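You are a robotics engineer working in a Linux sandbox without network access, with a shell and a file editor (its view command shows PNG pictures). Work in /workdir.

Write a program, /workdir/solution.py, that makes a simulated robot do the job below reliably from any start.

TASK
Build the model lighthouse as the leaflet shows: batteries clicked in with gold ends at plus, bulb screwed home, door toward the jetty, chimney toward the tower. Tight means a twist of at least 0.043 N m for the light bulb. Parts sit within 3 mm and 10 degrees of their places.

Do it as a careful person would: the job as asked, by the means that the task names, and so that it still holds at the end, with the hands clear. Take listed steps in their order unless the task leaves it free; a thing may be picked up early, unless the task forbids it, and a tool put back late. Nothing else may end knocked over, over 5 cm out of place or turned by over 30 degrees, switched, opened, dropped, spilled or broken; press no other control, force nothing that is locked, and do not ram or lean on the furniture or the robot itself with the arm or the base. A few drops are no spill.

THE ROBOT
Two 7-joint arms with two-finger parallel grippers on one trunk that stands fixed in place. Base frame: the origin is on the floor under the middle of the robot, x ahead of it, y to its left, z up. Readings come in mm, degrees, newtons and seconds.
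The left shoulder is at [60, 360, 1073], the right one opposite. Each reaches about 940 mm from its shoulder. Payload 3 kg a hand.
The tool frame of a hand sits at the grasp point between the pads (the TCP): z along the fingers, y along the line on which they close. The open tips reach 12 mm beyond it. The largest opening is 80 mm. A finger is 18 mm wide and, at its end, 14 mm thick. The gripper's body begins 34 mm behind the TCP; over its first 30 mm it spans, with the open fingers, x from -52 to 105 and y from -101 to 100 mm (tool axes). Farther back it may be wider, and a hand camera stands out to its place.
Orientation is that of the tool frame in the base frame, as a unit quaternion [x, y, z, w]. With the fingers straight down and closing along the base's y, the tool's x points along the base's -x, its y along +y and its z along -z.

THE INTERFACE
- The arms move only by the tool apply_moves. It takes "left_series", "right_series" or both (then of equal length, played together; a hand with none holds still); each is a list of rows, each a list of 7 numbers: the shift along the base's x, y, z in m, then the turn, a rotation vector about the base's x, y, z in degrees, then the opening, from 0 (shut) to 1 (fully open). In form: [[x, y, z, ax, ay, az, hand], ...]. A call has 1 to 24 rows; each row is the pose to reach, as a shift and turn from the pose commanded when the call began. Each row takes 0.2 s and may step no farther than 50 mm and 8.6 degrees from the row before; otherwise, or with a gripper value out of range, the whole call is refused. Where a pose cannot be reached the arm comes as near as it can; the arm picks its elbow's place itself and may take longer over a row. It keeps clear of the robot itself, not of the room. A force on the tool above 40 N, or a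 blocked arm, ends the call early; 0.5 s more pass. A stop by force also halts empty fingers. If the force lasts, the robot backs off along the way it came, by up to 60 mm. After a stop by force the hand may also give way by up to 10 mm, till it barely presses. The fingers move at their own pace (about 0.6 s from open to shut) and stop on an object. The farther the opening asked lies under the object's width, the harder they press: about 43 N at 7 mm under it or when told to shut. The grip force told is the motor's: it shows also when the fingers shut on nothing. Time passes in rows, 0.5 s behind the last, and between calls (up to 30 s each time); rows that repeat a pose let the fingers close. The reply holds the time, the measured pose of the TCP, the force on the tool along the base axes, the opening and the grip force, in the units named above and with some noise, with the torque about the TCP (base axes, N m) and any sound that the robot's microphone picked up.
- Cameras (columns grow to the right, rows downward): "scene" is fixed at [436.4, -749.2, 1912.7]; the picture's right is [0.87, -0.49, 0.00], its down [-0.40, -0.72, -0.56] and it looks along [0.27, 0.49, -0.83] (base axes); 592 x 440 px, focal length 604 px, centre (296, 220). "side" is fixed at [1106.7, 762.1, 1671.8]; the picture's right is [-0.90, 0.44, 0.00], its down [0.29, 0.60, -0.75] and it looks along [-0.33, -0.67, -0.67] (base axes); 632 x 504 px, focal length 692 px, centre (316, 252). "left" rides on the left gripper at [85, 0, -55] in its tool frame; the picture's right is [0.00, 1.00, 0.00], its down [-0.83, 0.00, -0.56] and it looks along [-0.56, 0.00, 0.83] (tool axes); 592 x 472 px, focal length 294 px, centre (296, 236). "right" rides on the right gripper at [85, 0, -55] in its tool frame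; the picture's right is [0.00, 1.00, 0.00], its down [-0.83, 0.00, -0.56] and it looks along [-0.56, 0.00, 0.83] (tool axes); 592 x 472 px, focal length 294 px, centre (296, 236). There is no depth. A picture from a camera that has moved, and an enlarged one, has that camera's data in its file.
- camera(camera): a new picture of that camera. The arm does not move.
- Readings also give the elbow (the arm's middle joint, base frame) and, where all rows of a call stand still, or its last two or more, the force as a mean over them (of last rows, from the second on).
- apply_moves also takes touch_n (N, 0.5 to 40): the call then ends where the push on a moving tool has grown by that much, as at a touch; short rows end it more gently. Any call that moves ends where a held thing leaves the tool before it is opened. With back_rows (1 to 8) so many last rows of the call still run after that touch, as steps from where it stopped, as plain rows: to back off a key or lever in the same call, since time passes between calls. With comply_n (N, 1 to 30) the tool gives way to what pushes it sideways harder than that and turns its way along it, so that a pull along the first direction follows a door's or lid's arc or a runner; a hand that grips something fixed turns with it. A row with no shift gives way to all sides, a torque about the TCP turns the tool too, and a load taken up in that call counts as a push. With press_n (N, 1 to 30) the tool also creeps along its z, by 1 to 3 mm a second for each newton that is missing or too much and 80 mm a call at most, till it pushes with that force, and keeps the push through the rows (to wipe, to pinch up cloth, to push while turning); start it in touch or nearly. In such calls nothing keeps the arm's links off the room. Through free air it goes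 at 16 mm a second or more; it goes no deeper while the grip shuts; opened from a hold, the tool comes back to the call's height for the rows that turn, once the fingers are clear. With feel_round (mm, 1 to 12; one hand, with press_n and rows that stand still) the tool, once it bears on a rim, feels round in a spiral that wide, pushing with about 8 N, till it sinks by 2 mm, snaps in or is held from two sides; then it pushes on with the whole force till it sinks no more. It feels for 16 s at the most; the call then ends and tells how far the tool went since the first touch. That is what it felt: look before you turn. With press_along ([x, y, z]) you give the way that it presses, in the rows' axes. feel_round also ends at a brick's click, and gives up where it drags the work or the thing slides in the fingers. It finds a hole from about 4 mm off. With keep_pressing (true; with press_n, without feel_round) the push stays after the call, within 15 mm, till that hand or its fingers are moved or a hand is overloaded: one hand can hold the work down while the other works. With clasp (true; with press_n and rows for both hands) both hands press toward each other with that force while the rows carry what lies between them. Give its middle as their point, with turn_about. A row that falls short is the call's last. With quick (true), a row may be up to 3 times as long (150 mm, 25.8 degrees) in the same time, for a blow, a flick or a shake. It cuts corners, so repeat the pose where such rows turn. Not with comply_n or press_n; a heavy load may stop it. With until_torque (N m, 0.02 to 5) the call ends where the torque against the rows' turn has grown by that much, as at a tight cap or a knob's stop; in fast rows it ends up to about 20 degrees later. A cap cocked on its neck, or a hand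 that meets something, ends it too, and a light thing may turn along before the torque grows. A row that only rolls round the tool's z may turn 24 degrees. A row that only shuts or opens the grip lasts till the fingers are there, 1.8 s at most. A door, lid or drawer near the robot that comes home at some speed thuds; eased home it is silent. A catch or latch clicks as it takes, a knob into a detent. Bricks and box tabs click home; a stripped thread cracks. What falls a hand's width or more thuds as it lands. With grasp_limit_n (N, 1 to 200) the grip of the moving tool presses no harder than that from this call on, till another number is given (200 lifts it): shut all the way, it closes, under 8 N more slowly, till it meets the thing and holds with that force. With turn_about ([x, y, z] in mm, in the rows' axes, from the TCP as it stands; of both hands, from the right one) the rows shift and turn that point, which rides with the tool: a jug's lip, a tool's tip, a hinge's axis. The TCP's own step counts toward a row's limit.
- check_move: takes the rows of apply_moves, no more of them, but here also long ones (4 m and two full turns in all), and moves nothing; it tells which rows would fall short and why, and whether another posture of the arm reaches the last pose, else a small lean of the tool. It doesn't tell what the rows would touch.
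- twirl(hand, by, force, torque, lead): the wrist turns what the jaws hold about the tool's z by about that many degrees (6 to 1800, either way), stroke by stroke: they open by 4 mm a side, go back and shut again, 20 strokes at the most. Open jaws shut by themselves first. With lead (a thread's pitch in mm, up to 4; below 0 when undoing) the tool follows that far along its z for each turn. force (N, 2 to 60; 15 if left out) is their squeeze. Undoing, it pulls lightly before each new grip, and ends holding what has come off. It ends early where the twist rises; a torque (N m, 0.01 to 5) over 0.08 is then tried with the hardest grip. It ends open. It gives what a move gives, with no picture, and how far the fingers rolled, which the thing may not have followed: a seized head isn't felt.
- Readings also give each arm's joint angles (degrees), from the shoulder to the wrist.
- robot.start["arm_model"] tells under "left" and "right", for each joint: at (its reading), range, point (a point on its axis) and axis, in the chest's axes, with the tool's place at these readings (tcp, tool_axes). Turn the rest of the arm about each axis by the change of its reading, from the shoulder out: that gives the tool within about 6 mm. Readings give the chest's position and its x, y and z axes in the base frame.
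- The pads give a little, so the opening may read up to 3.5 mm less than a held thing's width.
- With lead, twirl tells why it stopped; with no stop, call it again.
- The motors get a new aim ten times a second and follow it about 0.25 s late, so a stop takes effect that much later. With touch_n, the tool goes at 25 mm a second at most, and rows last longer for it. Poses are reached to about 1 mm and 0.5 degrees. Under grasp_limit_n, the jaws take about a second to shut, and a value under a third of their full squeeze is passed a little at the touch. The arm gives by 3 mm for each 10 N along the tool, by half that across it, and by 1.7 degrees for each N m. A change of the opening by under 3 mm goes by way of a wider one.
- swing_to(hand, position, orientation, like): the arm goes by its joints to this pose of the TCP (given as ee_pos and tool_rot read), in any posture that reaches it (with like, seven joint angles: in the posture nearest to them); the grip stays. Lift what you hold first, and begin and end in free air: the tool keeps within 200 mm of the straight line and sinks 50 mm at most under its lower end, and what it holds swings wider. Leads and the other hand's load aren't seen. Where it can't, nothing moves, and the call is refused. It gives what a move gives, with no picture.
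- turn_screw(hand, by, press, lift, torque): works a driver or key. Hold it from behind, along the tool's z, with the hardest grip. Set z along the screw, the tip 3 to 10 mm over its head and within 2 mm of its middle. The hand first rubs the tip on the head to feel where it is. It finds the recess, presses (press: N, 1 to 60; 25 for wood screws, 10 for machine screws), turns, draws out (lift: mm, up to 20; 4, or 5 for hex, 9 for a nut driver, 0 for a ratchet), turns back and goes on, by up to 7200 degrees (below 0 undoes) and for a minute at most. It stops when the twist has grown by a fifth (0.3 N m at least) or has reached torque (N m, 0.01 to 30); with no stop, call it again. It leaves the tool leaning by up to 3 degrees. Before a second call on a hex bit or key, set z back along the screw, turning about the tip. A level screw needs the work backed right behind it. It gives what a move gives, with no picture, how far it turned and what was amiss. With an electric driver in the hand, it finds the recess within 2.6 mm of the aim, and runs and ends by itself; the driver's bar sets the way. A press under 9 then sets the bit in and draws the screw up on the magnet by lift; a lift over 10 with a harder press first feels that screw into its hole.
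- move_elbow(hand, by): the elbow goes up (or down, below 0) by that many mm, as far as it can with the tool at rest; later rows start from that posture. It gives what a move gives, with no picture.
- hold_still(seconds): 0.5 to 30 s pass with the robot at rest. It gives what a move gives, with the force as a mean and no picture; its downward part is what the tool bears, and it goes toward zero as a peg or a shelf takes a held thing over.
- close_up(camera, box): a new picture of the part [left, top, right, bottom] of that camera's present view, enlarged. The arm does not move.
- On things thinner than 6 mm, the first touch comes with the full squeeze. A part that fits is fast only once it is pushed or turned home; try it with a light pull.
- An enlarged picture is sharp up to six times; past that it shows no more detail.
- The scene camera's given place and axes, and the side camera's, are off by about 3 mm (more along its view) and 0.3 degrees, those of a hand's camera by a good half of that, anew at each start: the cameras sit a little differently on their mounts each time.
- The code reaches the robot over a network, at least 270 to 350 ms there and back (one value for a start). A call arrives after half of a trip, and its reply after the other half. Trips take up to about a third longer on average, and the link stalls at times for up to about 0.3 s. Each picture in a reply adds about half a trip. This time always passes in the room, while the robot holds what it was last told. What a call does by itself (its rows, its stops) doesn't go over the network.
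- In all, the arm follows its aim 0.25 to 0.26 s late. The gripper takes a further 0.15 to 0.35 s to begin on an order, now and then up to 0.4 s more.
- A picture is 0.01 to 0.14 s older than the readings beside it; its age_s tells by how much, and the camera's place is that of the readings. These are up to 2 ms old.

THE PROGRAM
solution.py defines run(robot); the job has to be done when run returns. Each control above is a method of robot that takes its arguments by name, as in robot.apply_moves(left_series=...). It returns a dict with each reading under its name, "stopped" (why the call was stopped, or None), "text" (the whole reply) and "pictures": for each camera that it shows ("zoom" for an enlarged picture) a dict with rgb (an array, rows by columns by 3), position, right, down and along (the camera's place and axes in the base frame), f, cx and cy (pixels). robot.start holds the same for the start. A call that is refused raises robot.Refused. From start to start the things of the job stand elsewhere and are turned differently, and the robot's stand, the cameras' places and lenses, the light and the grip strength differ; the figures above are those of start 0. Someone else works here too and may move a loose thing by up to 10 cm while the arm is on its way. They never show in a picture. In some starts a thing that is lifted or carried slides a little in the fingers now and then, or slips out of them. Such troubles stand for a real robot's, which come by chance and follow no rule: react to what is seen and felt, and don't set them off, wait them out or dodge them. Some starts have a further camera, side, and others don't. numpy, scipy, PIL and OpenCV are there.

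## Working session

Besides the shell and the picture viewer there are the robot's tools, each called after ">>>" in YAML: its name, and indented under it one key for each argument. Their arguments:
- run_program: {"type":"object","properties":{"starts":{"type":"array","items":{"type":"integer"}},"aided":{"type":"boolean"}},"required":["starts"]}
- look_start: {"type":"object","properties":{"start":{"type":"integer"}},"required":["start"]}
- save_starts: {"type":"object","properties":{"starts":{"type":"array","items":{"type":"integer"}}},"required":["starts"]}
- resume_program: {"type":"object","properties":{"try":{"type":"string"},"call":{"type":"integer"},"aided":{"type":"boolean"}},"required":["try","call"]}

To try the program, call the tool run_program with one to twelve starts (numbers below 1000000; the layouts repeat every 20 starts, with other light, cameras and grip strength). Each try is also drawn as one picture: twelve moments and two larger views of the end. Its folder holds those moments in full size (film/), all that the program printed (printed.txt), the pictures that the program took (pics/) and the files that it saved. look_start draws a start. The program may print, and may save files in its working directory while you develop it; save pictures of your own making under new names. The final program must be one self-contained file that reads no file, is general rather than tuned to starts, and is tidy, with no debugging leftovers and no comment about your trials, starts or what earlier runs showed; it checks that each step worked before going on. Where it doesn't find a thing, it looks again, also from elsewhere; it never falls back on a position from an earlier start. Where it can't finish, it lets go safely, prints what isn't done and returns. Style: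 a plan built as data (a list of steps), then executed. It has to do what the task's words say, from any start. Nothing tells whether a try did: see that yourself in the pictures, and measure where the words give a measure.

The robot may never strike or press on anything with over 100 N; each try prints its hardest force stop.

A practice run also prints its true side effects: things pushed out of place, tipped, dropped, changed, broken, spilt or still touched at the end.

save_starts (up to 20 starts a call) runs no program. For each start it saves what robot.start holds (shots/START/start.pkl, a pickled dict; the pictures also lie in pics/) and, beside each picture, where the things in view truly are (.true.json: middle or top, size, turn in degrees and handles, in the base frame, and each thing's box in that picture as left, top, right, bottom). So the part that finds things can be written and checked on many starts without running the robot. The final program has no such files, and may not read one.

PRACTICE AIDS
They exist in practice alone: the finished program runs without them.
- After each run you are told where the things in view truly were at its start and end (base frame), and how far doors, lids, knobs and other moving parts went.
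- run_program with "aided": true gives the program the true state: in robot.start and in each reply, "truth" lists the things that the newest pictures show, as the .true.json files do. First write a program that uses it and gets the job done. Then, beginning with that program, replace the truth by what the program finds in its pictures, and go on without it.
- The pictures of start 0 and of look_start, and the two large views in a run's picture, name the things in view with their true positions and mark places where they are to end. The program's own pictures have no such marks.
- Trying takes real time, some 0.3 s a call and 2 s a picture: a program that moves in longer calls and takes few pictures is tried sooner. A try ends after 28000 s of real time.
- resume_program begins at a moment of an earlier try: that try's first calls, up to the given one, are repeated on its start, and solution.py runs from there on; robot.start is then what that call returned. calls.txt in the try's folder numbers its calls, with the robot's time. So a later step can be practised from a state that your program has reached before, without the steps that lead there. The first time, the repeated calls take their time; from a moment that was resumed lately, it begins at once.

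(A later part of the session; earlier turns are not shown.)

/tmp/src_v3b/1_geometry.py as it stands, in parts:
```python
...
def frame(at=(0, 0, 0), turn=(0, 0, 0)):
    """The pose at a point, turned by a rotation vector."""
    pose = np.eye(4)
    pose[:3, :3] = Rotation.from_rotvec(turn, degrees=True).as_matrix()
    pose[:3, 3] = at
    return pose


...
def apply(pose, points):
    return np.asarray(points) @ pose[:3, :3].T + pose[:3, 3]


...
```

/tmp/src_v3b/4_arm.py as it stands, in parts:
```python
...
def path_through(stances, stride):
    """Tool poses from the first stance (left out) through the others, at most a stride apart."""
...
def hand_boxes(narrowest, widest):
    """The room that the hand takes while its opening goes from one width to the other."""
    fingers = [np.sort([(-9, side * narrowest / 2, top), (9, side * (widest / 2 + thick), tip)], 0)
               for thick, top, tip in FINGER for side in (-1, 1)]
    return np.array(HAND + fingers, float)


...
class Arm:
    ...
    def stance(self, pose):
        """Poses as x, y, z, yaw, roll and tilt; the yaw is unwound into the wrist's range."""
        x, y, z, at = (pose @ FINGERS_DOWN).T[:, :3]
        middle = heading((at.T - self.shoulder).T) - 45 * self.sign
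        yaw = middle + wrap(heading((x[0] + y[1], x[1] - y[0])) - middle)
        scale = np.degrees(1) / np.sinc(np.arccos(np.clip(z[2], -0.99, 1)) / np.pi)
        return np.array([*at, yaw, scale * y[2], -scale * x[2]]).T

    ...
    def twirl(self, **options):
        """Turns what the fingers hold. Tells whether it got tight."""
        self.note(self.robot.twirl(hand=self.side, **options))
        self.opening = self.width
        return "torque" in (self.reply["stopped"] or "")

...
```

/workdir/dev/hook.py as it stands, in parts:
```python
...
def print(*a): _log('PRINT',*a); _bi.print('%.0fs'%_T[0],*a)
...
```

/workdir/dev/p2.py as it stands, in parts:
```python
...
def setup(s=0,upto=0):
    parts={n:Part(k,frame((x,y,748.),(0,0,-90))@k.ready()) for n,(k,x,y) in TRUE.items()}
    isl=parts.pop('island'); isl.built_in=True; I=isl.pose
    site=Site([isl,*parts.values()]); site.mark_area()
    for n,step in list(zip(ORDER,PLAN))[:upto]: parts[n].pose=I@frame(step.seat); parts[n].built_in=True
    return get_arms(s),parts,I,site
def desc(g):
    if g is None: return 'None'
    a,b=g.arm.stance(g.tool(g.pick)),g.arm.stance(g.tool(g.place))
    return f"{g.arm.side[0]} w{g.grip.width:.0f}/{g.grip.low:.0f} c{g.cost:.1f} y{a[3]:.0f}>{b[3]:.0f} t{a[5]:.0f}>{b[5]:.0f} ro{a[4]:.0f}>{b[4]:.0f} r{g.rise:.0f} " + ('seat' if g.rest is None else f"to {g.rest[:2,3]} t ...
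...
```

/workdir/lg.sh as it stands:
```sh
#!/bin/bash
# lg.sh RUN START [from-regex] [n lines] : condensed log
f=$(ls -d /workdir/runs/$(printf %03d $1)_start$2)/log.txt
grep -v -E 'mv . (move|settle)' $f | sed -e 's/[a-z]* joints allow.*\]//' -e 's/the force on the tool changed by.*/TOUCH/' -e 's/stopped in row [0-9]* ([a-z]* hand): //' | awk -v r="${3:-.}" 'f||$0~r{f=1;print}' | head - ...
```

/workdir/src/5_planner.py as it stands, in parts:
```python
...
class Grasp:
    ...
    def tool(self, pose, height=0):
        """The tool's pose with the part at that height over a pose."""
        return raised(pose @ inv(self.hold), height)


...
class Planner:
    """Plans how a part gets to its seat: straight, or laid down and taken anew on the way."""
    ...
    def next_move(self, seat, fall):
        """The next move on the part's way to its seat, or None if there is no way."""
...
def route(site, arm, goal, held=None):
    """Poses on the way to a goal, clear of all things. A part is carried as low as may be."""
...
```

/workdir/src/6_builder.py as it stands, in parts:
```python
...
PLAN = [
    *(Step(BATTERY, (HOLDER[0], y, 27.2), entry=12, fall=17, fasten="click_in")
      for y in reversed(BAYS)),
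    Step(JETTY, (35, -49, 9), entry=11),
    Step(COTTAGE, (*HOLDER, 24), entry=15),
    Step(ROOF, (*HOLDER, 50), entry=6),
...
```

```bash
cd /workdir; ./lg.sh 27 1 'PLAN roof' 400 | grep -v "LOC .* identify" | grep -v "mv . park\|mv . lift\|set_opening" | head -75 | cut -c1-170
```

```text
381/181 PLAN roof right 58 cost 4.0 rise 0.0 [ 754.7 -292.6  767.6   89.8   -0.    -0. ] [ 760.  -162.6  817.6   89.8   -0.    -0. ] seat
385/183   LOC 86 grip roof q0.84 c1.00 [ 754.9 -292.3  748.1] d [ 0.3  0.3 -0. ] [-0.   0.   0.1] 0.2s
394/188     mv r grip<_c [ 754.8 -292.   767.    90.1    0.2   -0.2] F [0.2, 0.3, 0.3] w 74.1 J [-9, 52, 17, 88, -19, 43, -74]
394/189   LOC 87 grip roof q0.92 c0.85 [ 754.9 -292.2  748.1] d [-0.1  0.1 -0. ] [-0. -0.  0.] 0.2s
404/192   TRUE cottage roof [761.0, -164.0, 846.0] -90.0 0
404/192   LOC 88 check_hold roof q0.92 c1.00 [ 761.1 -163.6  825.4] d [ 0.3 -0.  -0.3] [-0.   0.2 -0. ] 0.2s
408/194     mv r insert<_insert [ 759.6 -162.5  816.8   90.1    0.2   -0.2] F [-0.1, -0.3, 2.2] w 57.4 J [2, 52, 18, 80, -18, 51, -65]
412/197   TRUE cottage roof [760.0, -163.0, 818.0] -90.0 0
412/197   LOC 89 try_step roof q0.96 c1.00 [ 759.8 -162.6  797.8] d [-0.2  0.1 -0.3] [-0.2 -0.   0. ] 0.2s
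412/197 PRINT chimney, attempt 1: no hand can take it from where it lies to its seat
441/213 PLAN chimney right 14 cost 1.0 rise 0.0 [ 686.8 -355.4  769.1   89.6    0.     0. ] [ 760.1 -144.6  849.1   89.8   -0.    -0. ] seat
453/216   TRUE teal t-shirt [698.0, -555.0, 762.0] None None
453/216   LOC 103 grip chimney q0.87 c1.00 [ 686.9 -355.2  748.1] d [ 0.1  0.2 -0. ] [-0.  -0.   0.4] 0.2s
459/219     mv r grip<_c [ 687.5 -355.6  770.8   90.    -0.2   -0.2] F [-0.5, 1.0, 0.3] w 30.2 J [-19, 43, 20, 107, -24, 34, -74]
459/220   LOC 104 grip chimney q0.91 c1.00 [ 687.  -355.3  748.1] d [ 0.1 -0.1 -0. ] [-0.  -0.  -0.1] 0.2s
473/224   TRUE chimney [760.0, -144.0, 873.0] -90.0 1
473/224   LOC 105 check_hold chimney q0.92 c0.52 [ 760.4 -144.2  859.7] d [ 0.3 -0.   0. ] [-0.1  0.3  0. ] 0.2s
477/226     mv r insert<_insert [ 760.3 -145.8  850.7   89.9    0.2    0. ] F [-1.0, 0.3, -0.3] w 13.5 J [0, 50, 22, 79, -21, 55, -62]
482/229   TRUE chimney [760.0, -145.0, 841.0] -90.0 0
482/229   LOC 106 try_step chimney q0.98 c1.00 [ 760.4 -144.7  827.8] d [ 0.4 -0.1 -0.2] [-0.1  0.2 -0.1] 0.2s
482/229 PLAN widest drum left 55.5 cost 7.9 rise 74.4 [ 847.8   94.6  774.  -190.    -0.    33. ] [ 757.1  -69.2  798.  -170.2   -0.    33. ] seat
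498/234   LOC 107 grip widest drum q0.99 c1.00 [850.1  94.7 748.1] d [-0.9  0.6 -0. ] [0. 0. 0.] 0.2s
502/236     mv l grip<_c [ 846.6   95.5  773.3 -190.1   -0.1   32.9] F [0.4, 0.0, 0.0] w 71.3 J [10, 67, 9, 68, -40, 15, -143]
502/237   LOC 108 grip widest drum q0.98 c1.00 [850.   94.7 748.1] d [-0.  0.  0.] [-0.  0.  0.] 0.2s
517/241   TRUE widest tower drum [760.0, -69.0, 936.0] -70.0 0
517/241   LOC 109 check_hold widest drum q0.98 c1.00 [760.3 -68.8 924. ] d [0.1 0.2 0.1] [ 0.  -0.1  0. ] 0.2s
525/243     mv l insert<_insert [ 757.1  -69.4  879.  -170.2    0.    32.8] F [0.0, -0.2, -0.9] w 53.0 J [35, 53, -1, 72, -38, 36, -108]
527/244     mv l insert<_insert [ 757.   -69.2  872.  -170.2    0.    32.8] F [0.3, 0.2, 0.4] w 53.0 J [35, 54, -2, 72, -38, 35, -108]
531/247   TRUE widest tower drum [760.0, -69.0, 784.0] -70.0 0
531/247   LOC 110 try_step widest drum q0.97 c1.00 [760.5 -68.9 772.4] d [ 0.2 -0.2  0.3] [-0.1  0.1 -0. ] 0.2s
531/247 PLAN wide drum left 50.7 cost 5.8 rise 53.6 [759.7  31.3 773.6 -60.    0.  -22. ] [758.8 -66.9 821.6 -50.2   0.  -22. ] seat
537/249   LOC 111 grip wide drum q0.91 c1.00 [760.   29.9 748.1] d [-0.8  0.6 -0. ] [-0. -0.  0.] 0.2s
549/256     mv l grip<_c [758.3  31.  774.4 -59.8   0.2 -22.2] F [0.0, 0.1, 0.4] w 67.0 J [16, 57, 10, 82, 13, 24, -50]
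549/257   LOC 112 grip wide drum q0.88 c1.00 [759.8  29.7 748.1] d [-0.2 -0.2  0. ] [-0. -0. -0.] 0.1s
560/261   TRUE wide tower drum [760.0, -68.0, 935.0] -80.0 0
560/261   LOC 113 check_hold wide drum q0.99 c0.68 [759.7 -67.9 923.1] d [ 0.  -0.   0.2] [-0.1 -0.1 -0. ] 0.2s
568/263     mv l insert<_insert [759.2 -66.7 878.5 -49.7   0.3 -22.4] F [0.4, 0.5, -0.4] w 49.3 J [29, 53, 2, 72, 9, 33, -26]
569/264     mv l insert<_insert [759.3 -66.8 876.4 -49.7   0.3 -22.4] F [-0.1, -1.1, -0.6] w 49.3 J [29, 53, 2, 72, 9, 33, -26]
573/267   TRUE chimney [761.0, -145.0, 841.0] -90.0 0
573/267   TRUE jetty [691.0, -155.0, 763.0] -90.0 0
573/267   TRUE widest tower drum [761.0, -69.0, 784.0] -70.0 0
573/267   TRUE wide tower drum [761.0, -68.0, 808.0] -80.0 0
573/267   TRUE battery [748.0, -162.0, 782.0] -89.0 0
573/267   LOC 114 try_step wide drum q0.91 c1.00 [760.5 -68.2 796.4] d [0.2 0.4 0.3] [ 0.  -0.1  0. ] 0.2s
573/267 PLAN middling drum left 45.9 cost 3.6 rise 29.9 [ 823.5  167.8  773.6 -140.     0.    22. ] [ 758.1  -68.2  845.6 -190.2   -0.    22. ] seat
578/269   LOC 115 grip middling drum q0.96 c1.00 [825.  169.7 748.1] d [-0.2  0.5  0. ] [-0.  0. -0.] 0.1s
590/276     mv l grip<_c [ 823.7  167.9  773.2 -140.     0.3   21.7] F [0.3, 0.6, 0.3] w 61.9 J [17, 62, -1, 69, -27, 40, -104]
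590/277   LOC 116 grip middling drum q0.92 c1.00 [824.9 169.6 748.1] d [-0.1 -0.1  0. ] [-0.  0.  0.] 0.1s
606/281   TRUE middling tower drum [760.0, -69.0, 937.0] -141.0 1
606/281   LOC 117 check_hold middling drum q0.98 c1.00 [760.1 -68.5 925.4] d [-0.1 -0.1  0.5] [-0.   0.1 -0. ] 0.2s
614/283     mv l insert<_insert [ 758.2  -68.3  877.1 -190.     0.6   21.6] F [0.4, 0.0, 0.3] w 43.9 J [22, 55, 15, 70, -30, 38, -140]
615/284     mv l insert<_insert [ 758.3  -68.1  874.6 -190.     0.6   21.6] F [0.6, 0.1, 0.1] w 43.9 J [22, 55, 15, 70, -30, 38, -140]
619/287   TRUE middling tower drum [760.0, -69.0, 832.0] -141.0 0
619/287   LOC 118 try_step middling drum q0.99 c1.00 [760.4 -68.4 820.3] d [0.2 0.3 0.2] [-0.1  0.2  0. ] 0.2s
619/287 PLAN narrow drum left 41.1 cost 2.4 rise 5.9 [ 759.9  105.3  773.6 -120.    -0.    22. ] [ 758.1  -68.2  869.6 -190.2   -0.    22. ] seat
624/289   LOC 119 grip narrow drum q0.97 c1.00 [760.1 107.6 748.1] d [-1.   0.4  0. ] [-0. -0.  0.] 0.1s
635/296     mv l grip<_c [ 758.7  107.5  774.4 -119.9    0.2   21.7] F [-0.4, 0.6, 0.5] w 56.6 J [26, 58, -3, 75, -26, 48, -78]
635/297   LOC 120 grip narrow drum q0.95 c1.00 [760.  107.9 748.1] d [-0.1  0.3  0. ] [-0. -0. -0.] 0.1s
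650/301   TRUE narrow tower drum [761.0, -69.0, 936.0] -160.0 0
650/301   LOC 121 check_hold narrow drum q0.99 c0.81 [761.  -68.8 924. ] d [-0.3 -0.   0.1] [0.1 0.2 0. ] 0.2s
662/306     mv l insert<_insert [ 759.3  -68.4  878.8 -189.8    0.1   21.5] F [0.4, 0.3, -0.3] w 39.3 J [22, 55, 16, 69, -32, 40, -140]
663/307     mv l insert<_insert [ 759.2  -68.1  876.5 -189.8    0.1   21.5] F [0.3, -0.8, 0.2] w 39.3 J [22, 56, 16, 69, -32, 39, -139]
667/310   TRUE narrow tower drum [760.0, -68.0, 856.0] -160.0 0
667/310   LOC 122 try_step narrow drum q0.99 c1.00 [760.5 -68.  844.5] d [0.2 0.6 0.4] [-0.1 -0.1  0. ] 0.2s
667/310 PLAN narrowest drum left 36.3 cost 2.1 rise 0.0 [747.6 172.2 773.6 -80.   -0.   22. ] [ 758.1  -68.2  893.6 -190.2   -0.    22. ] seat
672/312   LOC 123 grip narrowest drum q0.95 c1.00 [746.9 174.5 748.1] d [-0.3  0.   0. ] [-0.  0. -0.] 0.1s
684/319     mv l grip<_c [748.5 172.8 773.6 -80.   -0.1  21.9] F [0.4, 0.1, 0.9] w 52.5 J [23, 60, -5, 69, -16, 64, -51]
684/320   LOC 124 grip narrowest drum q0.92 c1.00 [747.1 174.8 748.1] d [ 0.1  0.3 -0. ] [-0. -0.  0.] 0.1s
701/324   TRUE narrowest tower drum [759.0, -69.0, 938.0] 159.0 0
701/324   LOC 125 check_hold narrowest drum q0.96 c1.00 [759.  -69.1 926. ] d [-0.2 -0.1  0.4] [ 0.  -0.2  0. ] 0.2s
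715/331     mv l insert<_insert [ 758.3  -67.9  892.7 -189.9    0.6   22. ] F [0.3, 0.1, 1.2] w 34.3 J [20, 54, 18, 71, -34, 40, -139]
719/334   TRUE cottage roof [761.0, -163.0, 818.0] -90.0 0
719/334   TRUE middling tower drum [761.0, -69.0, 832.0] -141.0 0
719/334   TRUE narrowest tower drum [760.0, -68.0, 880.0] 159.0 0
719/334   TRUE battery [772.0, -162.0, 782.0] -90.0 0
```

```bash
cd /workdir; grep -n "TRUE cottage\|TRUE chimney\|DROP\|PRINT\|PLAN" runs/027_start2/log.txt | tail -50 | cut -c1-170
```

```text
299:455/211 PLAN battery right 14.2 cost 23.9 rise 0.0 [695.4  13.1 764.  -15.9  -0.    0. ] [689.2  11.1 764.   89.9   0.   -0. ] relay
321:497/230 PLAN battery right 14.2 cost 5.7 rise 16.7 [689.9  11.  761.7  89.6   0.   -0. ] [ 747.8 -162.3  788.5   90.     0.    -0. ] seat
347:541/252 PLAN jetty right 74 cost 4.0 rise 0.0 [ 682.7 -280.4  762.8    0.1   -0.     0. ] [ 690.8 -155.3  771.8    0.     0.     0. ] seat
365:572/267 PLAN cottage right 56 cost 5.0 rise 0.0 [ 844.6 -290.2  773.8   90.1   -0.     0. ] [ 759.8 -162.3  797.8   90.     0.    -0. ] seat
377:596/278   TRUE cottage [760.0, -163.0, 826.0] -90.0 0
388:612/288   TRUE cottage [760.0, -162.0, 788.0] -90.0 0
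390:612/288 PLAN roof right 58 cost 4.0 rise 0.0 [ 754.7 -292.3  767.3   90.    -0.    -0. ] [ 759.8 -162.3  817.3   90.     0.    -0. ] seat
399:632/297   TRUE cottage roof [759.0, -162.0, 846.0] -90.0 0
410:648/307   TRUE cottage roof [760.0, -162.0, 818.0] -90.0 0
412:648/307 PLAN chimney right 14 cost 1.0 rise 0.0 [ 686.7 -355.4  768.8   89.6    0.     0. ] [ 759.8 -144.3  848.8   90.     0.    -0. ] seat
427:677/321   TRUE chimney [760.0, -145.0, 873.0] -90.0 0
433:686/326   TRUE cottage roof [760.0, -163.0, 818.0] -90.0 0
434:686/326   TRUE chimney [760.0, -145.0, 841.0] -89.0 0
436:686/326 PLAN widest drum left 55.5 cost 8.0 rise 76.3 [ 846.4   95.2  773.6 -190.     0.    28. ] [ 756.9  -68.3  797.6 -180.    -0.    28. ] seat
452:721/341 PRINT widest drum, attempt 1: the left arm stopped: stopped in row 9 (left hand): the held thing left the tool; the commanded pose is now the measured one
483:763/364 PLAN widest drum left 55.5 cost 8.0 rise 76.3 [ 846.5   95.2  773.6 -190.     0.    28. ] [ 756.9  -68.3  797.6 -180.    -0.    28. ] seat
506:812/386   TRUE cottage roof [760.0, -162.0, 818.0] -90.0 0
507:812/386   TRUE chimney [760.0, -144.0, 841.0] -89.0 0
510:812/386 PLAN wide drum left 50.7 cost 5.8 rise 53.6 [758.3  31.7 773.3 -60.    0.  -22. ] [758.3 -66.6 821.3 -50.   -0.  -22. ] seat
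535:856/407 PLAN middling drum left 45.9 cost 3.6 rise 29.9 [ 822.9  168.   773.3 -140.     0.    22. ] [ 757.5  -67.9  845.3 -190.     0.    22. ] seat
558:902/427 PLAN narrow drum left 41.1 cost 2.4 rise 5.9 [ 758.5  105.5  773.3 -110.    -0.    22. ] [ 757.5  -67.9  869.3 -190.     0.    22. ] seat
576:941/444   TRUE cottage roof [760.0, -163.0, 818.0] -90.0 0
577:941/444   TRUE chimney [760.0, -145.0, 841.0] -89.0 0
585:941/444 PLAN narrowest drum left 36.3 cost 2.1 rise 0.0 [747.1 172.2 773.3 -80.   -0.   22. ] [ 757.5  -67.9  893.3 -190.     0.    22. ] seat
603:979/459 PLAN gallery left 6 cost 18.3 rise 0.0 [ 858.3   30.   771.3 -210.     0.    33. ] [ 747.3  137.   771.3 -110.     0.    33. ] relay
623:1014/476 PLAN gallery left 54 cost 2.1 rise 0.0 [ 769.7  128.2  765.3 -120.     0.    22. ] [ 757.5  -67.9  909.3 -190.     0.    22. ] seat
635:1041/487 DROPPED gallery [725.1 -27.9 924.9]
636:1041/487 PRINT gallery, attempt 1: dropped on purpose
663:1064/502 PLAN gallery right 54 cost 6.8 rise 0.0 [696.   -1.8 767.7 -59.4   8.4   2.5] [759.1 -67.7 907.9 140.    0.    8. ] seat
679:1110/517   TRUE cottage [760.0, -163.0, 788.0] -90.0 0
694:1120/523 PLAN bulb right 18 cost 6.3 rise 0.0 [ 695.  -415.4  777.8  -60.     0.    -0. ] [759.7 -68.3 920.6  70.    0.    0. ] seat
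706:1152/534 DROPPED bulb [ 676.4 -256.   778.7]
707:1152/534 PRINT bulb, attempt 1: dropped on purpose
723:1167/544 PLAN bulb right 18 cost 5.1 rise 0.0 [ 671.5 -289.2  777.8   50.    -0.     0. ] [759.7 -68.3 920.6  70.    0.    0. ] seat
750:1302/569   TRUE cottage [760.0, -161.0, 790.0] -90.0 3
751:1302/569   TRUE cottage roof [760.0, -159.0, 819.0] -90.0 3
752:1302/569   TRUE chimney [760.0, -139.0, 842.0] -90.0 3
763:1302/569 PLAN lantern right 38 cost 2.3 rise 0.0 [ 838.8 -390.3  775.9  -10.     0.    -8. ] [759.3 -69.  927.2  60.    0.   -8. ] seat
780:1343/584   TRUE cottage roof [760.0, -158.0, 819.0] -90.0 3
791:1353/589 PLAN dome right 43.6 cost 2.8 rise 0.0 [ 765.2 -391.6  767.4   50.    -0.     8. ] [759.  -67.9 946.  150.    0.    8. ] seat
807:1392/604 DROPPED dome [759.3 -69.3 957.4]
808:1392/604 PRINT dome, attempt 1: dropped on purpose
813:1399/609   TRUE cottage [760.0, -160.0, 790.0] -90.0 3
814:1399/609   TRUE cottage roof [760.0, -159.0, 819.0] -90.0 3
815:1399/609   TRUE chimney [761.0, -139.0, 842.0] -90.0 3
883:1502/642 PLAN dome right 43.6 cost 31.4 rise 0.0 [621.9 -74.7 769.5 156.    0.3  -2.1] [ 722.7 -289.5  769.6  -90.     0.    42. ] relay
889:1531/646 PRINT dome, attempt 2: it isn't where it should be
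958:1642/682 PLAN dome right 43.6 cost 34.0 rise 0.0 [624.1 -80.2 771.6 -31.4   7.8  26.1] [ 717.3 -289.5  776.2   45.     0.   -18. ] relay
982:1702/701 PLAN dome right 43.6 cost 16.0 rise 0.0 [ 726.8 -284.1  775.3   45.3   -0.    18. ] [757.8 -73.7 947.6  70.    0.  -72. ] seat
1006:1767/722 PRINT The lighthouse is built.
```

```bash
cd /workdir; sed -n '679,762p' runs/027_start2/log.txt | cut -c1-200 | sed -e 's/[a-z]* joints allow.*\]//' | grep -v "LOC .* identify"
```

```text
1110/517   TRUE cottage [760.0, -163.0, 788.0] -90.0 0
1110/517   TRUE widest tower drum [759.0, -69.0, 784.0] -78.0 0
1110/517   TRUE wide tower drum [760.0, -69.0, 808.0] -80.0 0
1110/517   TRUE gallery [760.0, -69.0, 933.0] 143.0 1
1110/517   LOC 231 check_hold gallery q0.82 c1.00 [760.1 -68.2 924.4] d [-0.1  0.1  0.7] [ 0.1 -0.1 -0. ] 0.2s
1113/518     mv r settle<insert [758.2 -67.9 921.1 140.3  -0.3   8. ] F [0.7, -0.5, 0.8] w 53.4 J [11, 46, 18, 74, -23, 59, -105]
1114/519     mv r settle<insert [758.9 -67.9 920.3 140.3  -0.3   8. ] F [0.0, 0.4, -0.8] w 53.4 J [12, 46, 18, 74, -23, 59, -105]
1117/520     mv r insert<_insert [759.4 -67.5 906.1 140.3  -0.7   8.3] F [0.1, 0.0, 2.9] w 53.4 J [12, 47, 18, 75, -24, 57, -104]
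1118/521     mv r set_opening<let_go<try_step [759.4 -67.5 905.  140.3  -0.7   8.3] F [0.1, -0.7, -0.3] w 61.1 J [12, 47, 18, 75, -24, 57, -104]
1120/522     mv r lift<let_go [759.4 -66.4 951.4 140.3  -0.7   8.3] F [0.4, 0.1, 0.4] w 61.1 J [11, 44, 18, 73, -23, 62, -105]
1120/523   TRUE widest tower drum [760.0, -69.0, 784.0] -79.0 0
1120/523   TRUE narrowest tower drum [760.0, -69.0, 880.0] 160.0 0
1120/523   TRUE gallery [760.0, -69.0, 899.0] 144.0 0
1120/523   TRUE battery [748.0, -163.0, 782.0] -90.0 30
1120/523   LOC 232 try_step gallery q0.83 c1.00 [759.2 -69.  891.5] d [-0.5 -0.8 -0.3] [0.2 0.2 0. ] 0.2s
1120/523 PLAN bulb right 18 cost 6.3 rise 0.0 [ 695.  -415.4  777.8  -60.     0.    -0. ] [759.7 -68.3 920.6  70.    0.    0. ] seat
1127/524     mv r move<travel [ 709.2 -338.1  867.   -15.8   -0.2    2.1] F [-0.6, 0.5, 1.0] w 34.4 J [8, 33, -7, 103, 6, 47, 14]
1130/525     mv r move<travel [ 696.1 -416.2  836.5  -60.1   -0.1    0.4] F [0.3, -0.4, 0.8] w 34.4 J [10, 35, -16, 107, 14, 40, 46]
1130/526   LOC 233 grip bulb q0.94 c0.84 [ 694.9 -415.5  750.8] d [-0.1 -0.1  0. ] [0. 0. 0.] 0.1s
1132/527     mv r settle<grip [ 694.1 -415.8  797.8  -60.     0.3    0.2] F [-1.3, 0.4, -0.1] w 34.4 J [9, 39, -14, 106, 16, 36, 45]
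1134/528     mv r settle<grip [ 695.2 -415.5  797.   -60.     0.1   -0.4] F [0.7, -0.2, 0.1] w 34.4 J [9, 39, -14, 106, 15, 36, 45]
1136/529     mv r grip<_c [ 694.6 -414.9  778.4  -60.    -0.2    0.3] F [0.2, -0.4, 0.4] w 34.4 J [8, 42, -14, 105, 16, 35, 45]
1136/530   LOC 234 grip bulb q0.87 c0.84 [ 694.8 -415.7  750.8] d [-0.1 -0.1 -0. ] [-0. -0. -0.] 0.1s
1139/531     mv r set_opening<grip<_c [ 694.6 -414.9  778.4  -60.    -0.2    0.3] F [0.2, 0.6, 0.7] w 17.2 J [8, 42, -14, 105, 16, 35, 45]
1148/532     mv r _insert<bring<try_step [ 674.7 -297.9  807.4   -7.7   -0.     0.1] F [0.2, -0.6, 0.6] w 17.2 J [9, 35, -4, 111, 4, 34, 11]
1150/533     mv r _insert<bring<try_step [ 675.7 -256.1  806.1    3.8   -0.1    0.3] F [0.9, -0.5, 0.1] w 28.1 J [11, 36, -1, 110, 1, 35, 5]
1152/534     mv r set_opening<_insert<bring [ 675.8 -256.1  806.3    3.8   -0.1    0.3] F [-0.3, -0.1, 0.0] w 0.0 J [11, 36, -1, 110, 1, 35, 5]
1152/534 DROPPED bulb [ 676.4 -256.   778.7]
1152/534 PRINT bulb, attempt 1: dropped on purpose
1154/535     mv r holds<free_hands<build<run [ 675.8 -256.1  806.3    3.8   -0.1    0.3] F [0.6, -0.4, 0.3] w 0.0 J [11, 36, -1, 110, 1, 35, 5]
1156/536     mv r set_opening<free_hands<build [ 675.8 -256.1  806.3    3.8   -0.1    0.3] F [0.1, -0.4, 0.5] w 5.9 J [11, 36, -1, 110, 1, 35, 5]
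1158/537     mv r lift<free_hands [ 677.1 -256.3  837.2    3.8   -0.1    0.3] F [0.4, 0.5, -0.8] w 5.9 J [11, 32, -1, 110, 1, 38, 5]
1162/538     mv r move<travel [758.9 -69.7 981.   69.6  -0.5   0.5] F [0.6, 0.0, -0.4] w 5.9 J [15, 45, 12, 65, -10, 71, -43]
1162/539   TRUE light bulb [671.0, -290.0, 763.0] -31.0 0
1162/539   LOC 235 find_again bulb q0.35 c0.40 [759.8 -68.4 896.3] d [ 0.  -0.1 -0.3] [ 0. -0.  0.] 0.1s
1162/539   LOC 236 find_again bulb q0.42 c0.40 [759.5 -68.8 895.9] d [-0.2 -0.6 -0.7] [ 0.1 -0.1  0. ] 0.1s
1167/540     mv r move<travel [ 700.4 -201.3 1041.1  180.5    0.1   19.8] F [0.0, -0.2, 0.3] w 5.9 J [-11, 14, 27, 113, -18, 37, -153]
1167/544 PLAN bulb right 18 cost 5.1 rise 0.0 [ 671.5 -289.2  777.8   50.    -0.     0. ] [759.7 -68.3 920.6  70.    0.    0. ] seat
1177/545     mv r move<travel [ 670.5 -286.6  836.2   49.8    0.1    0.2] F [0.1, 0.6, -0.7] w 33.8 J [0, 31, 7, 113, -6, 37, -39]
1177/546   LOC 244 grip bulb q0.73 c0.95 [ 669.5 -291.   750.8] d [-2.  -1.8 -0. ] [-0. -0. -0.] 0.1s
1179/547     mv r settle<grip [ 669.9 -292.   797.9   49.8   -0.2   -0.2] F [-0.6, 0.0, 0.7] w 33.8 J [0, 35, 6, 112, -7, 32, -39]
1180/548     mv r settle<grip [ 669.8 -291.3  796.9   50.3   -0.2   -0.1] F [0.4, -1.8, -0.3] w 33.8 J [0, 35, 6, 112, -7, 32, -39]
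1182/549     mv r settle<grip [ 669.9 -290.9  798.1   49.8    0.2    0.3] F [-0.7, 0.0, -1.3] w 33.8 J [0, 35, 6, 112, -7, 33, -39]
1183/550     mv r settle<grip [ 669.4 -290.3  797.2   50.3   -0.    -0.1] F [0.0, -0.1, 0.4] w 33.8 J [0, 35, 6, 112, -7, 32, -39]
1185/551     mv r settle<grip [ 668.7 -291.3  797.    49.8   -0.2   -0.2] F [-0.2, 0.4, -0.3] w 33.8 J [0, 35, 6, 113, -7, 32, -39]
1186/552     mv r settle<grip [ 669.7 -290.1  797.1   49.8    0.1    0.3] F [0.5, 0.3, -0.9] w 33.8 J [0, 36, 6, 112, -7, 33, -39]
1188/553     mv r grip<_c [ 669.2 -291.5  778.1   50.3   -0.    -0.1] F [-0.8, 0.0, 0.0] w 33.8 J [0, 38, 6, 112, -7, 31, -39]
1188/554   LOC 245 grip bulb q0.55 c0.73 [ 669.  -291.8  750.8] d [-0.5 -0.8 -0. ] [ 0. -0.  0.] 0.1s
1188/554   LOC 246 grip bulb q0.92 c0.78 [ 670.5 -290.2  748.8] d [ 0.5  0.3 -2. ] [ 1.7 -1.7 -0. ] 0.1s
1192/555     mv r set_opening<grip<_c [ 669.3 -291.5  778.1   50.3   -0.    -0.1] F [0.2, -0.6, 0.2] w 16.9 J [0, 38, 6, 112, -7, 31, -39]
1202/556     mv r move<travel [690.1 -99.1 900.2  32.2   0.2  -0.2] F [0.3, 0.1, 0.0] w 16.9 J [18, 34, 5, 96, -3, 50, -8]
1205/557     mv r move<travel [760.  -68.8 952.4  70.4   0.1  -0.3] F [0.9, 0.5, 0.9] w 16.9 J [15, 46, 11, 67, -8, 67, -44]
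1205/558   TRUE light bulb [761.0, -67.0, 938.0] -11.0 0
1205/558   LOC 247 check_hold bulb q0.64 c0.62 [760.2 -68.2 923.7] d [-0.1 -0.  -1.4] [-0.  -0.3  0. ] 0.1s
1207/559     mv r settle<insert [759.8 -69.  935.3  70.4  -0.1   0.1] F [-0.3, 0.1, 0.5] w 16.9 J [16, 47, 11, 68, -9, 66, -44]
1208/560     mv r settle<insert [760.1 -68.9 937.7  70.4   0.3   0.4] F [-0.1, 0.2, -0.1] w 16.9 J [16, 48, 11, 67, -9, 67, -44]
1210/561     mv r settle<insert [759.  -68.2 936.4  70.4   0.3   0.4] F [-0.7, 0.4, 0.2] w 16.9 J [16, 48, 11, 67, -9, 66, -44]
1211/562     mv r settle<insert [759.6 -69.1 936.   70.5  -0.1   0.1] F [1.2, 0.3, 0.3] w 16.9 J [16, 47, 11, 68, -9, 66, -44]
1213/563     mv r settle<insert [759.6 -67.9 937.1  70.4   0.3   0.4] F [-0.5, 0.1, -0.3] w 16.9 J [16, 48, 11, 67, -9, 66, -44]
1214/564     mv r settle<insert [759.4 -67.9 935.9  70.4   0.3   0.4] F [-0.3, -0.8, -0.8] w 16.9 J [16, 48, 11, 67, -9, 66, -44]
1216/565     mv r insert<_insert [759.6 -69.3 928.5  70.4  -0.1   0.1] F [-1.5, -0.2, 1.5] w 16.8 J [16, 48, 11, 68, -9, 65, -44] stopped in row 6 (right hand): the force on the tool changed by as muc
1279/566     mv r twirl<<genexpr><screw_in<try_step [760.2 -68.6 923.  -91.2  -0.5  -0.2] F [-0.2, 0.9, 0.6] w 28.1 J [31, 49, -13, 67, 11, 66, 109] fingers rolled: 1060.0 strokes: 7
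1300/567     mv r twirl<<genexpr><screw_in<try_step [760.4 -68.8 922.9  74.9   0.3   0. ] F [-0.2, 0.5, 0.1] w 28.0 J [13, 49, 14, 68, -12, 65, -47] fingers rolled: 2.0 strokes: 2 stopped: the twist a
1302/568     mv r lift<screw_in [759.6 -69.1 968.5  74.9   0.3   0. ] F [0.4, 0.9, -1.0] w 28.0 J [13, 46, 15, 66, -11, 70, -47]
1302/569   TRUE cottage [760.0, -161.0, 790.0] -90.0 3
1302/569   TRUE cottage roof [760.0, -159.0, 819.0] -90.0 3
1302/569   TRUE chimney [760.0, -139.0, 842.0] -90.0 3
1302/569   TRUE jetty [691.0, -155.0, 763.0] -91.0 0
1302/569   TRUE wide tower drum [761.0, -68.0, 808.0] -81.0 0
1302/569   TRUE middling tower drum [761.0, -68.0, 832.0] -141.0 0
1302/569   TRUE narrow tower drum [761.0, -68.0, 856.0] -171.0 0
1302/569   TRUE narrowest tower drum [761.0, -69.0, 880.0] 159.0 0
1302/569   TRUE gallery [761.0, -69.0, 899.0] 143.0 0
1302/569   TRUE battery [772.0, -163.0, 782.0] -90.0 0
1302/569   TRUE light bulb [761.0, -69.0, 909.0] -15.0 0
1302/569   TRUE model island [740.0, -120.0, 825.0] -91.0 0
1302/569   LOC 248 try_step bulb q1.00 c0.80 [760.3 -68.5 893.4] d [ 0.6 -0.2 -0.2] [ 0.1  0.2 -0. ] 0.1s
```

View /workdir/runs/027_start2/film.png

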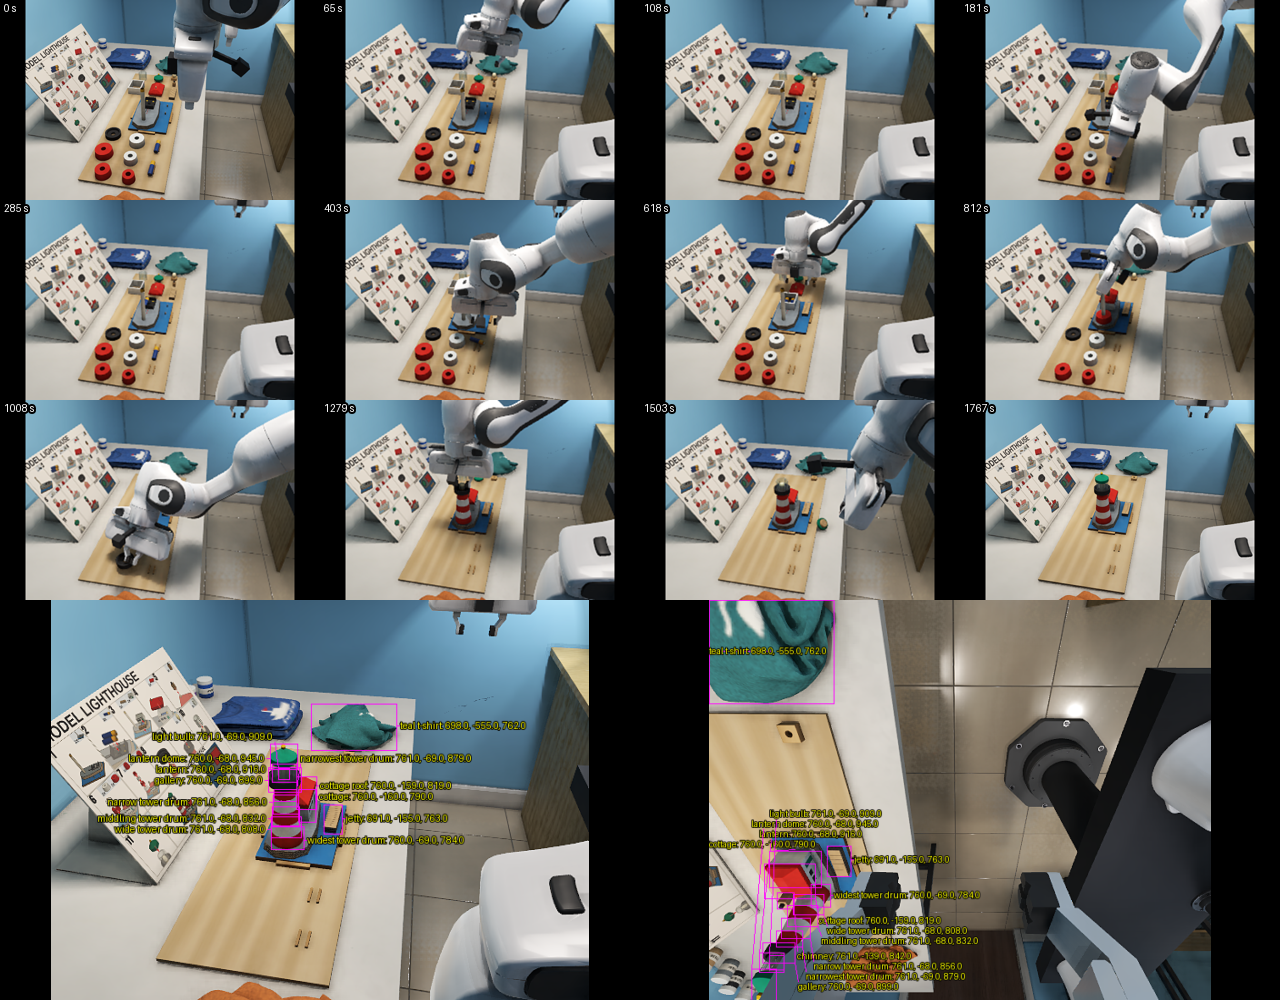

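```bash
cd /workdir; cat dev/p2.py; sed -n '550,570p' runs/027_start2/calls.txt | cut -c1-200
```

```text
import sys,time,pickle; sys.path[:0]=['/workdir']
exec(''.join(open('/workdir/src/'+f).read() for f in sorted(__import__('os').listdir('/workdir/src')) if f.endswith('.py')))
np.set_printoptions(precision=1,suppress=True,linewidth=170)
TRUE=dict(cottage=(COTTAGE,845,-290),roof=(ROOF,755,-292),chimney=(CHIMNEY,687,-355),jetty=(JETTY,683,-280),d1=(DRUMS[0],850,95),d2=(DRUMS[1],760,30),d3=(DRUMS[2],825,170),d4=(DRUMS[3],760,108),d5=(DRUMS[4],747,175),gallery=(GALLERY,850,8),lantern=(LANTERN,840,-390),dome=(DOME,765,-392),bat1=(BATTERY,690,40),bat2=(BATTERY,690,130),bulb=(BULB,695,-415),island=(ISLAND,740,-120))
ORDER=['bat1','bat2','jetty','cottage','roof','chimney','d1','d2','d3','d4','d5','gallery','bulb','lantern','dome']
from functools import cache
@cache
def get_arms(s):
    class R: pass
    R.start=pickle.load(open(f'/workdir/shots/{s}/start.pkl','rb'))
    return [Arm(R,h) for h in('right','left')]
def setup(s=0,upto=0):
    parts={n:Part(k,frame((x,y,748.),(0,0,-90))@k.ready()) for n,(k,x,y) in TRUE.items()}
    isl=parts.pop('island'); isl.built_in=True; I=isl.pose
    site=Site([isl,*parts.values()]); site.mark_area()
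    for n,step in list(zip(ORDER,PLAN))[:upto]: parts[n].pose=I@frame(step.seat); parts[n].built_in=True
    return get_arms(s),parts,I,site
def desc(g):
    if g is None: return 'None'
    a,b=g.arm.stance(g.tool(g.pick)),g.arm.stance(g.tool(g.place))
    return f"{g.arm.side[0]} w{g.grip.width:.0f}/{g.grip.low:.0f} c{g.cost:.1f} y{a[3]:.0f}>{b[3]:.0f} t{a[5]:.0f}>{b[5]:.0f} ro{a[4]:.0f}>{b[4]:.0f} r{g.rise:.0f} " + ('seat' if g.rest is None else f"to {g.rest[:2,3]} tilt {tilt_of(g.place):.0f}>{tilt_of(g.rest):.0f}")
if __name__=='__main__':
  arms,parts,I,site=setup(int(sys.argv[1]) if len(sys.argv)>1 else 0)
  for n,step in zip(ORDER,PLAN):
    seat=I@frame(step.seat)
    for k in range(4):
        t=time.process_time(); g=Planner(site,arms,parts[n]).next_move(seat,step.fall); t1=time.process_time()
        g.arm.pose=g.tool(g.pick,20); g.arm.width=g.grip.width
        R=np.array(route(site,g.arm,g.tool(g.place,25 if g.rest is not None else step.entry+22),g))
        print(f'{n:8s}','%.1fs'%(t1-t),desc(g),'| route %.1fs n%d z mean %.0f max %.0f'%(time.process_time()-t1,len(R),(R@g.hold)[:,2,3].mean()-748,(R@g.hold)[:,2,3].max()-748))
        if g.rest is None: break
        parts[n].pose=g.rest
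    parts[n].pose=seat; parts[n].built_in=True
550 1183.4 s apply_moves
551 1184.9 s apply_moves
552 1186.3 s apply_moves
553 1188.3 s apply_moves
554 1188.7 s close_up
555 1191.7 s apply_moves
556 1201.5 s apply_moves
557 1204.7 s apply_moves
558 1205.1 s close_up
559 1207.0 s apply_moves
560 1208.5 s apply_moves
561 1209.9 s apply_moves
562 1211.3 s apply_moves
563 1212.8 s apply_moves
564 1214.2 s apply_moves
565 1216.1 s apply_moves
566 1278.8 s twirl
567 1299.7 s twirl
568 1302.0 s apply_moves
569 1302.3 s close_up
570 1307.8 s apply_moves
```

```bash
cd /workdir; cat > dev/r2.py <<'EOF'
from p2 import *
arms,parts,I,site=setup(2,12)
b=parts['bulb']; b.pose=frame((670,-290.5,750.8))
g=Planner(site,arms,b).next_move(I@frame(PLAN[12].seat),0); print(desc(g))
g.arm.pose=g.tool(g.pick); g.arm.width=17
R=np.array(route(site,g.arm,g.tool(g.place,32),g))
P=path_through(g.arm.stance(np.array([g.arm.pose,*R])),20)
cl=np.vstack([parts[n].cloud for n in('roof','chimney','cottage')])
def dist(pose,boxes,cl):
    p=apply(inv(pose),cl)[:,None]; d=norm(np.maximum(np.maximum(boxes[:,0]-p,p-boxes[:,1]),0),axis=2).min(0); return d
for p in P: print(g.arm.stance(p),dist(p,hand_boxes(17,17),cl)[:5])
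EOF
cd dev; python3 r2.py
```

```text
r w18/15 c5.2 y50>70 t-0>-0 ro0>0 r0 seat
[ 670.  -290.5  795.    50.     0.    -0. ] [ 78.3  59.  142.4  94.6 102.9]
[ 674.5 -279.4  795.    43.5    0.    -0. ] [ 65.8  46.8 129.6  87.2  92.2]
[ 679.  -268.2  795.    37.     0.    -0. ] [ 53.3  35.6 116.8  80.2  81.7]
[ 683.5 -257.1  804.3   30.5    0.    -0. ] [ 45.9  32.6 106.9  78.1  70.2]
[ 688.  -246.   804.3   24.     0.    -0. ] [36.5 25.6 95.6 67.5 59.8]
[ 684.7 -238.2  810.6   20.8    0.    -0. ] [40.4 29.1 96.7 70.4 55.4]
[ 681.4 -230.4  817.    17.5    0.    -0. ] [45.3 34.  99.  74.3 52.5]
[ 674.8 -214.8  817.    11.     0.    -0. ] [ 46.1  34.8 100.3  72.5  50.5]
[ 679.2 -203.6  817.    12.     0.    -0. ] [42.3 31.1 94.4 69.9 42.4]
[ 683.8 -192.5  817.    13.     0.    -0. ] [38.4 26.9 88.3 67.6 35.4]
[ 677.1 -176.9  817.    14.     0.    -0. ] [39.7 28.2 91.2 68.7 39.5]
[ 670.5 -161.2  817.    15.     0.    -0. ] [40.7 30.7 96.4 69.7 45.7]
[ 675.  -150.1  817.    16.     0.    -0. ] [36.  23.8 91.9 67.  40.9]
[ 679.5 -139.   817.    17.     0.    -0. ] [31.2 19.4 87.5 65.  36. ]
[ 672.9 -123.4  817.    18.     0.    -0. ] [31.3 29.8 92.8 65.2 42.3]
[ 666.2 -107.8  817.    19.     0.    -0. ] [31.8 42.6 98.2 65.6 48.6]
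[ 668.9 -106.6  833.5   20.4    0.    -0. ] [ 37.2  49.2 103.9  81.3  46.4]
[ 671.5 -105.5  850.    21.8    0.    -0. ] [ 45.   58.2 111.3  97.   49.4]
[ 674.1 -104.4  866.5   23.3    0.    -0. ] [ 55.1  70.2 115.6 113.2  57.5]
[ 676.7 -103.3  883.    24.7    0.    -0. ] [ 68.   83.9 122.1 129.5  65. ]
[687.1 -98.9 883.   30.3   0.   -0. ] [ 63.9  85.9 111.6 130.   56.6]
[689.7 -97.8 900.8  31.8   0.   -0. ] [ 81.  100.6 121.9 147.7  64.6]
[692.3 -96.7 918.5  33.2   0.   -0. ] [ 98.5 115.6 133.2 165.4  76.1]
[694.9 -95.6 936.2  34.6   0.   -0. ] [116.2 131.3 145.8 183.1  89.8]
[697.5 -94.5 954.   36.    0.   -0. ] [134.  147.5 159.5 200.7 104.2]
[707.9 -90.1 954.   41.7   0.   -0. ] [134.  148.6 153.9 200.6 102.2]
[718.3 -85.7 954.   47.3   0.   -0. ] [134.  150.8 149.5 200.3 100.1]
[728.8 -81.2 954.   53.    0.   -0. ] [134.  153.8 146.3 200.   98.8]
[739.2 -76.8 954.   58.7   0.   -0. ] [134.5 157.7 143.7 200.   99.5]
[749.6 -72.4 954.   64.3   0.   -0. ] [136.4 162.1 141.5 200.  102.1]
[760. -68. 954.  70.   0.  -0.] [139.  167.  140.1 200.2 106.6]
[760.  -68.  952.8  70.    0.   -0. ] [137.8 166.  138.9 199.  105.6]
```

```bash
cd /workdir; cat > solution.py <<'EOF'
def run(robot):
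    def show(tag):
        r=robot.camera(camera='scene')
        print(tag,[(t['name'],t.get('centre'),t.get('yaw'),t.get('tilt')) for t in r['truth'] if t['name'] in('cottage','chimney','model island','light bulb','cottage roof')])
    show('before')
    for k in range(9):
        r=robot.twirl(hand='right',by=150,force=10,torque=0.075,lead=1.8)
        print([l for l in r['text'].split('\n') if l.strip() and not l.startswith(('left_','right_','chest'))], r['right_ee_pos'])
        show(k)
        if r['stopped']: break
EOF
```

```text
(no output)
```

>>> resume_program:
  try: "027_start2"
  call: 565
  aided: true

```text
start 2: the program ran to its end; ended at 1232 s after 3 calls; force stops 0; side effects: none; picture: runs/028_start2/film.png
truly, at the start (base frame, mm): cottage middle [845.0, -290.0, 764.0], turned -90.0 degrees; cottage roof middle [755.0, -292.0, 768.0], turned -90.0 degrees; chimney middle [687.0, -355.0, 761.0], turned -90.0 degrees; jetty middle [683.0, -280.0, 754.0], turned -90.0 degrees; widest tower drum middle [850.0, 95.0, 760.0], turned -90.0 degrees; wide tower drum middle [760.0, 30.0, 760.0], turned -90.0 degrees; middling tower drum middle [825.0, 170.0, 760.0], turned -90.0 degrees; narrow tower drum middle [760.0, 108.0, 760.0], turned -90.0 degrees; narrowest tower drum middle [747.0, 175.0, 760.0], turned -90.0 degrees; gallery middle [850.0, 8.0, 755.0], turned -90.0 degrees; lantern middle [840.0, -390.0, 765.0], turned -90.0 degrees; lantern dome middle [765.0, -392.0, 766.0], turned -90.0 degrees; battery middle [690.0, 130.0, 756.0], turned -90.0 degrees; battery middle [690.0, 40.0, 756.0], turned -90.0 degrees; light bulb middle [695.0, -415.0, 766.0], turned -90.0 degrees; orange t-shirt middle [717.0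, 315.0, 765.0]
truly, at the end (base frame, mm): cottage middle [759.0, -163.0, 788.0], turned -90.0 degrees; cottage roof middle [759.0, -162.0, 820.0], turned -90.0 degrees; chimney middle [759.0, -143.0, 842.0], turned -90.0 degrees; jetty middle [691.0, -156.0, 763.0], turned -90.0 degrees; widest tower drum middle [760.0, -69.0, 784.0], turned -78.0 degrees; wide tower drum middle [759.0, -69.0, 808.0], turned -80.0 degrees; middling tower drum middle [760.0, -69.0, 832.0], turned -142.0 degrees; narrow tower drum middle [760.0, -69.0, 856.0], turned -171.0 degrees; narrowest tower drum middle [760.0, -69.0, 880.0], turned 159.0 degrees; gallery middle [724.0, 11.0, 755.0], turned -48.0 degrees; lantern middle [840.0, -390.0, 765.0], turned -90.0 degrees; lantern dome middle [765.0, -392.0, 766.0], turned -90.0 degrees; battery middle [748.0, -163.0, 788.0], turned -91.0 degrees; battery middle [772.0, -163.0, 782.0], turned -88.0 degrees; light bulb middle [939.0, -122.0, 749.0], turned 41.0 degrees; model island middle [740.0, -121.0, 825.0], turned -90.0 degrees
before [('cottage', [759.0, -163.0, 788.0], -90.0, 0), ('cottage roof', [759.0, -162.0, 820.0], -90.0, 3), ('chimney', [759.0, -143.0, 842.0], -90.0, 3), ('light bulb', [785.0, -185.0, 908.0], -71.0, 11), ('model island', [740.0, -121.0, 825.0], -90.0, 0)]
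['time_s: 1231.5', 'fingers rolled: 120.0', 'strokes: 2', 'stopped: the grip shut on nothing'] [779.2, -186.3, 918.8]
0 [('cottage', [759.0, -163.0, 788.0], -90.0, 0), ('cottage roof', [759.0, -162.0, 820.0], -90.0, 3), ('chimney', [759.0, -143.0, 842.0], -90.0, 3), ('light bulb', [939.0, -122.0, 749.0], 41.0, 90), ('model island', [740.0, -121.0, 825.0], -90.0, 0)]
```

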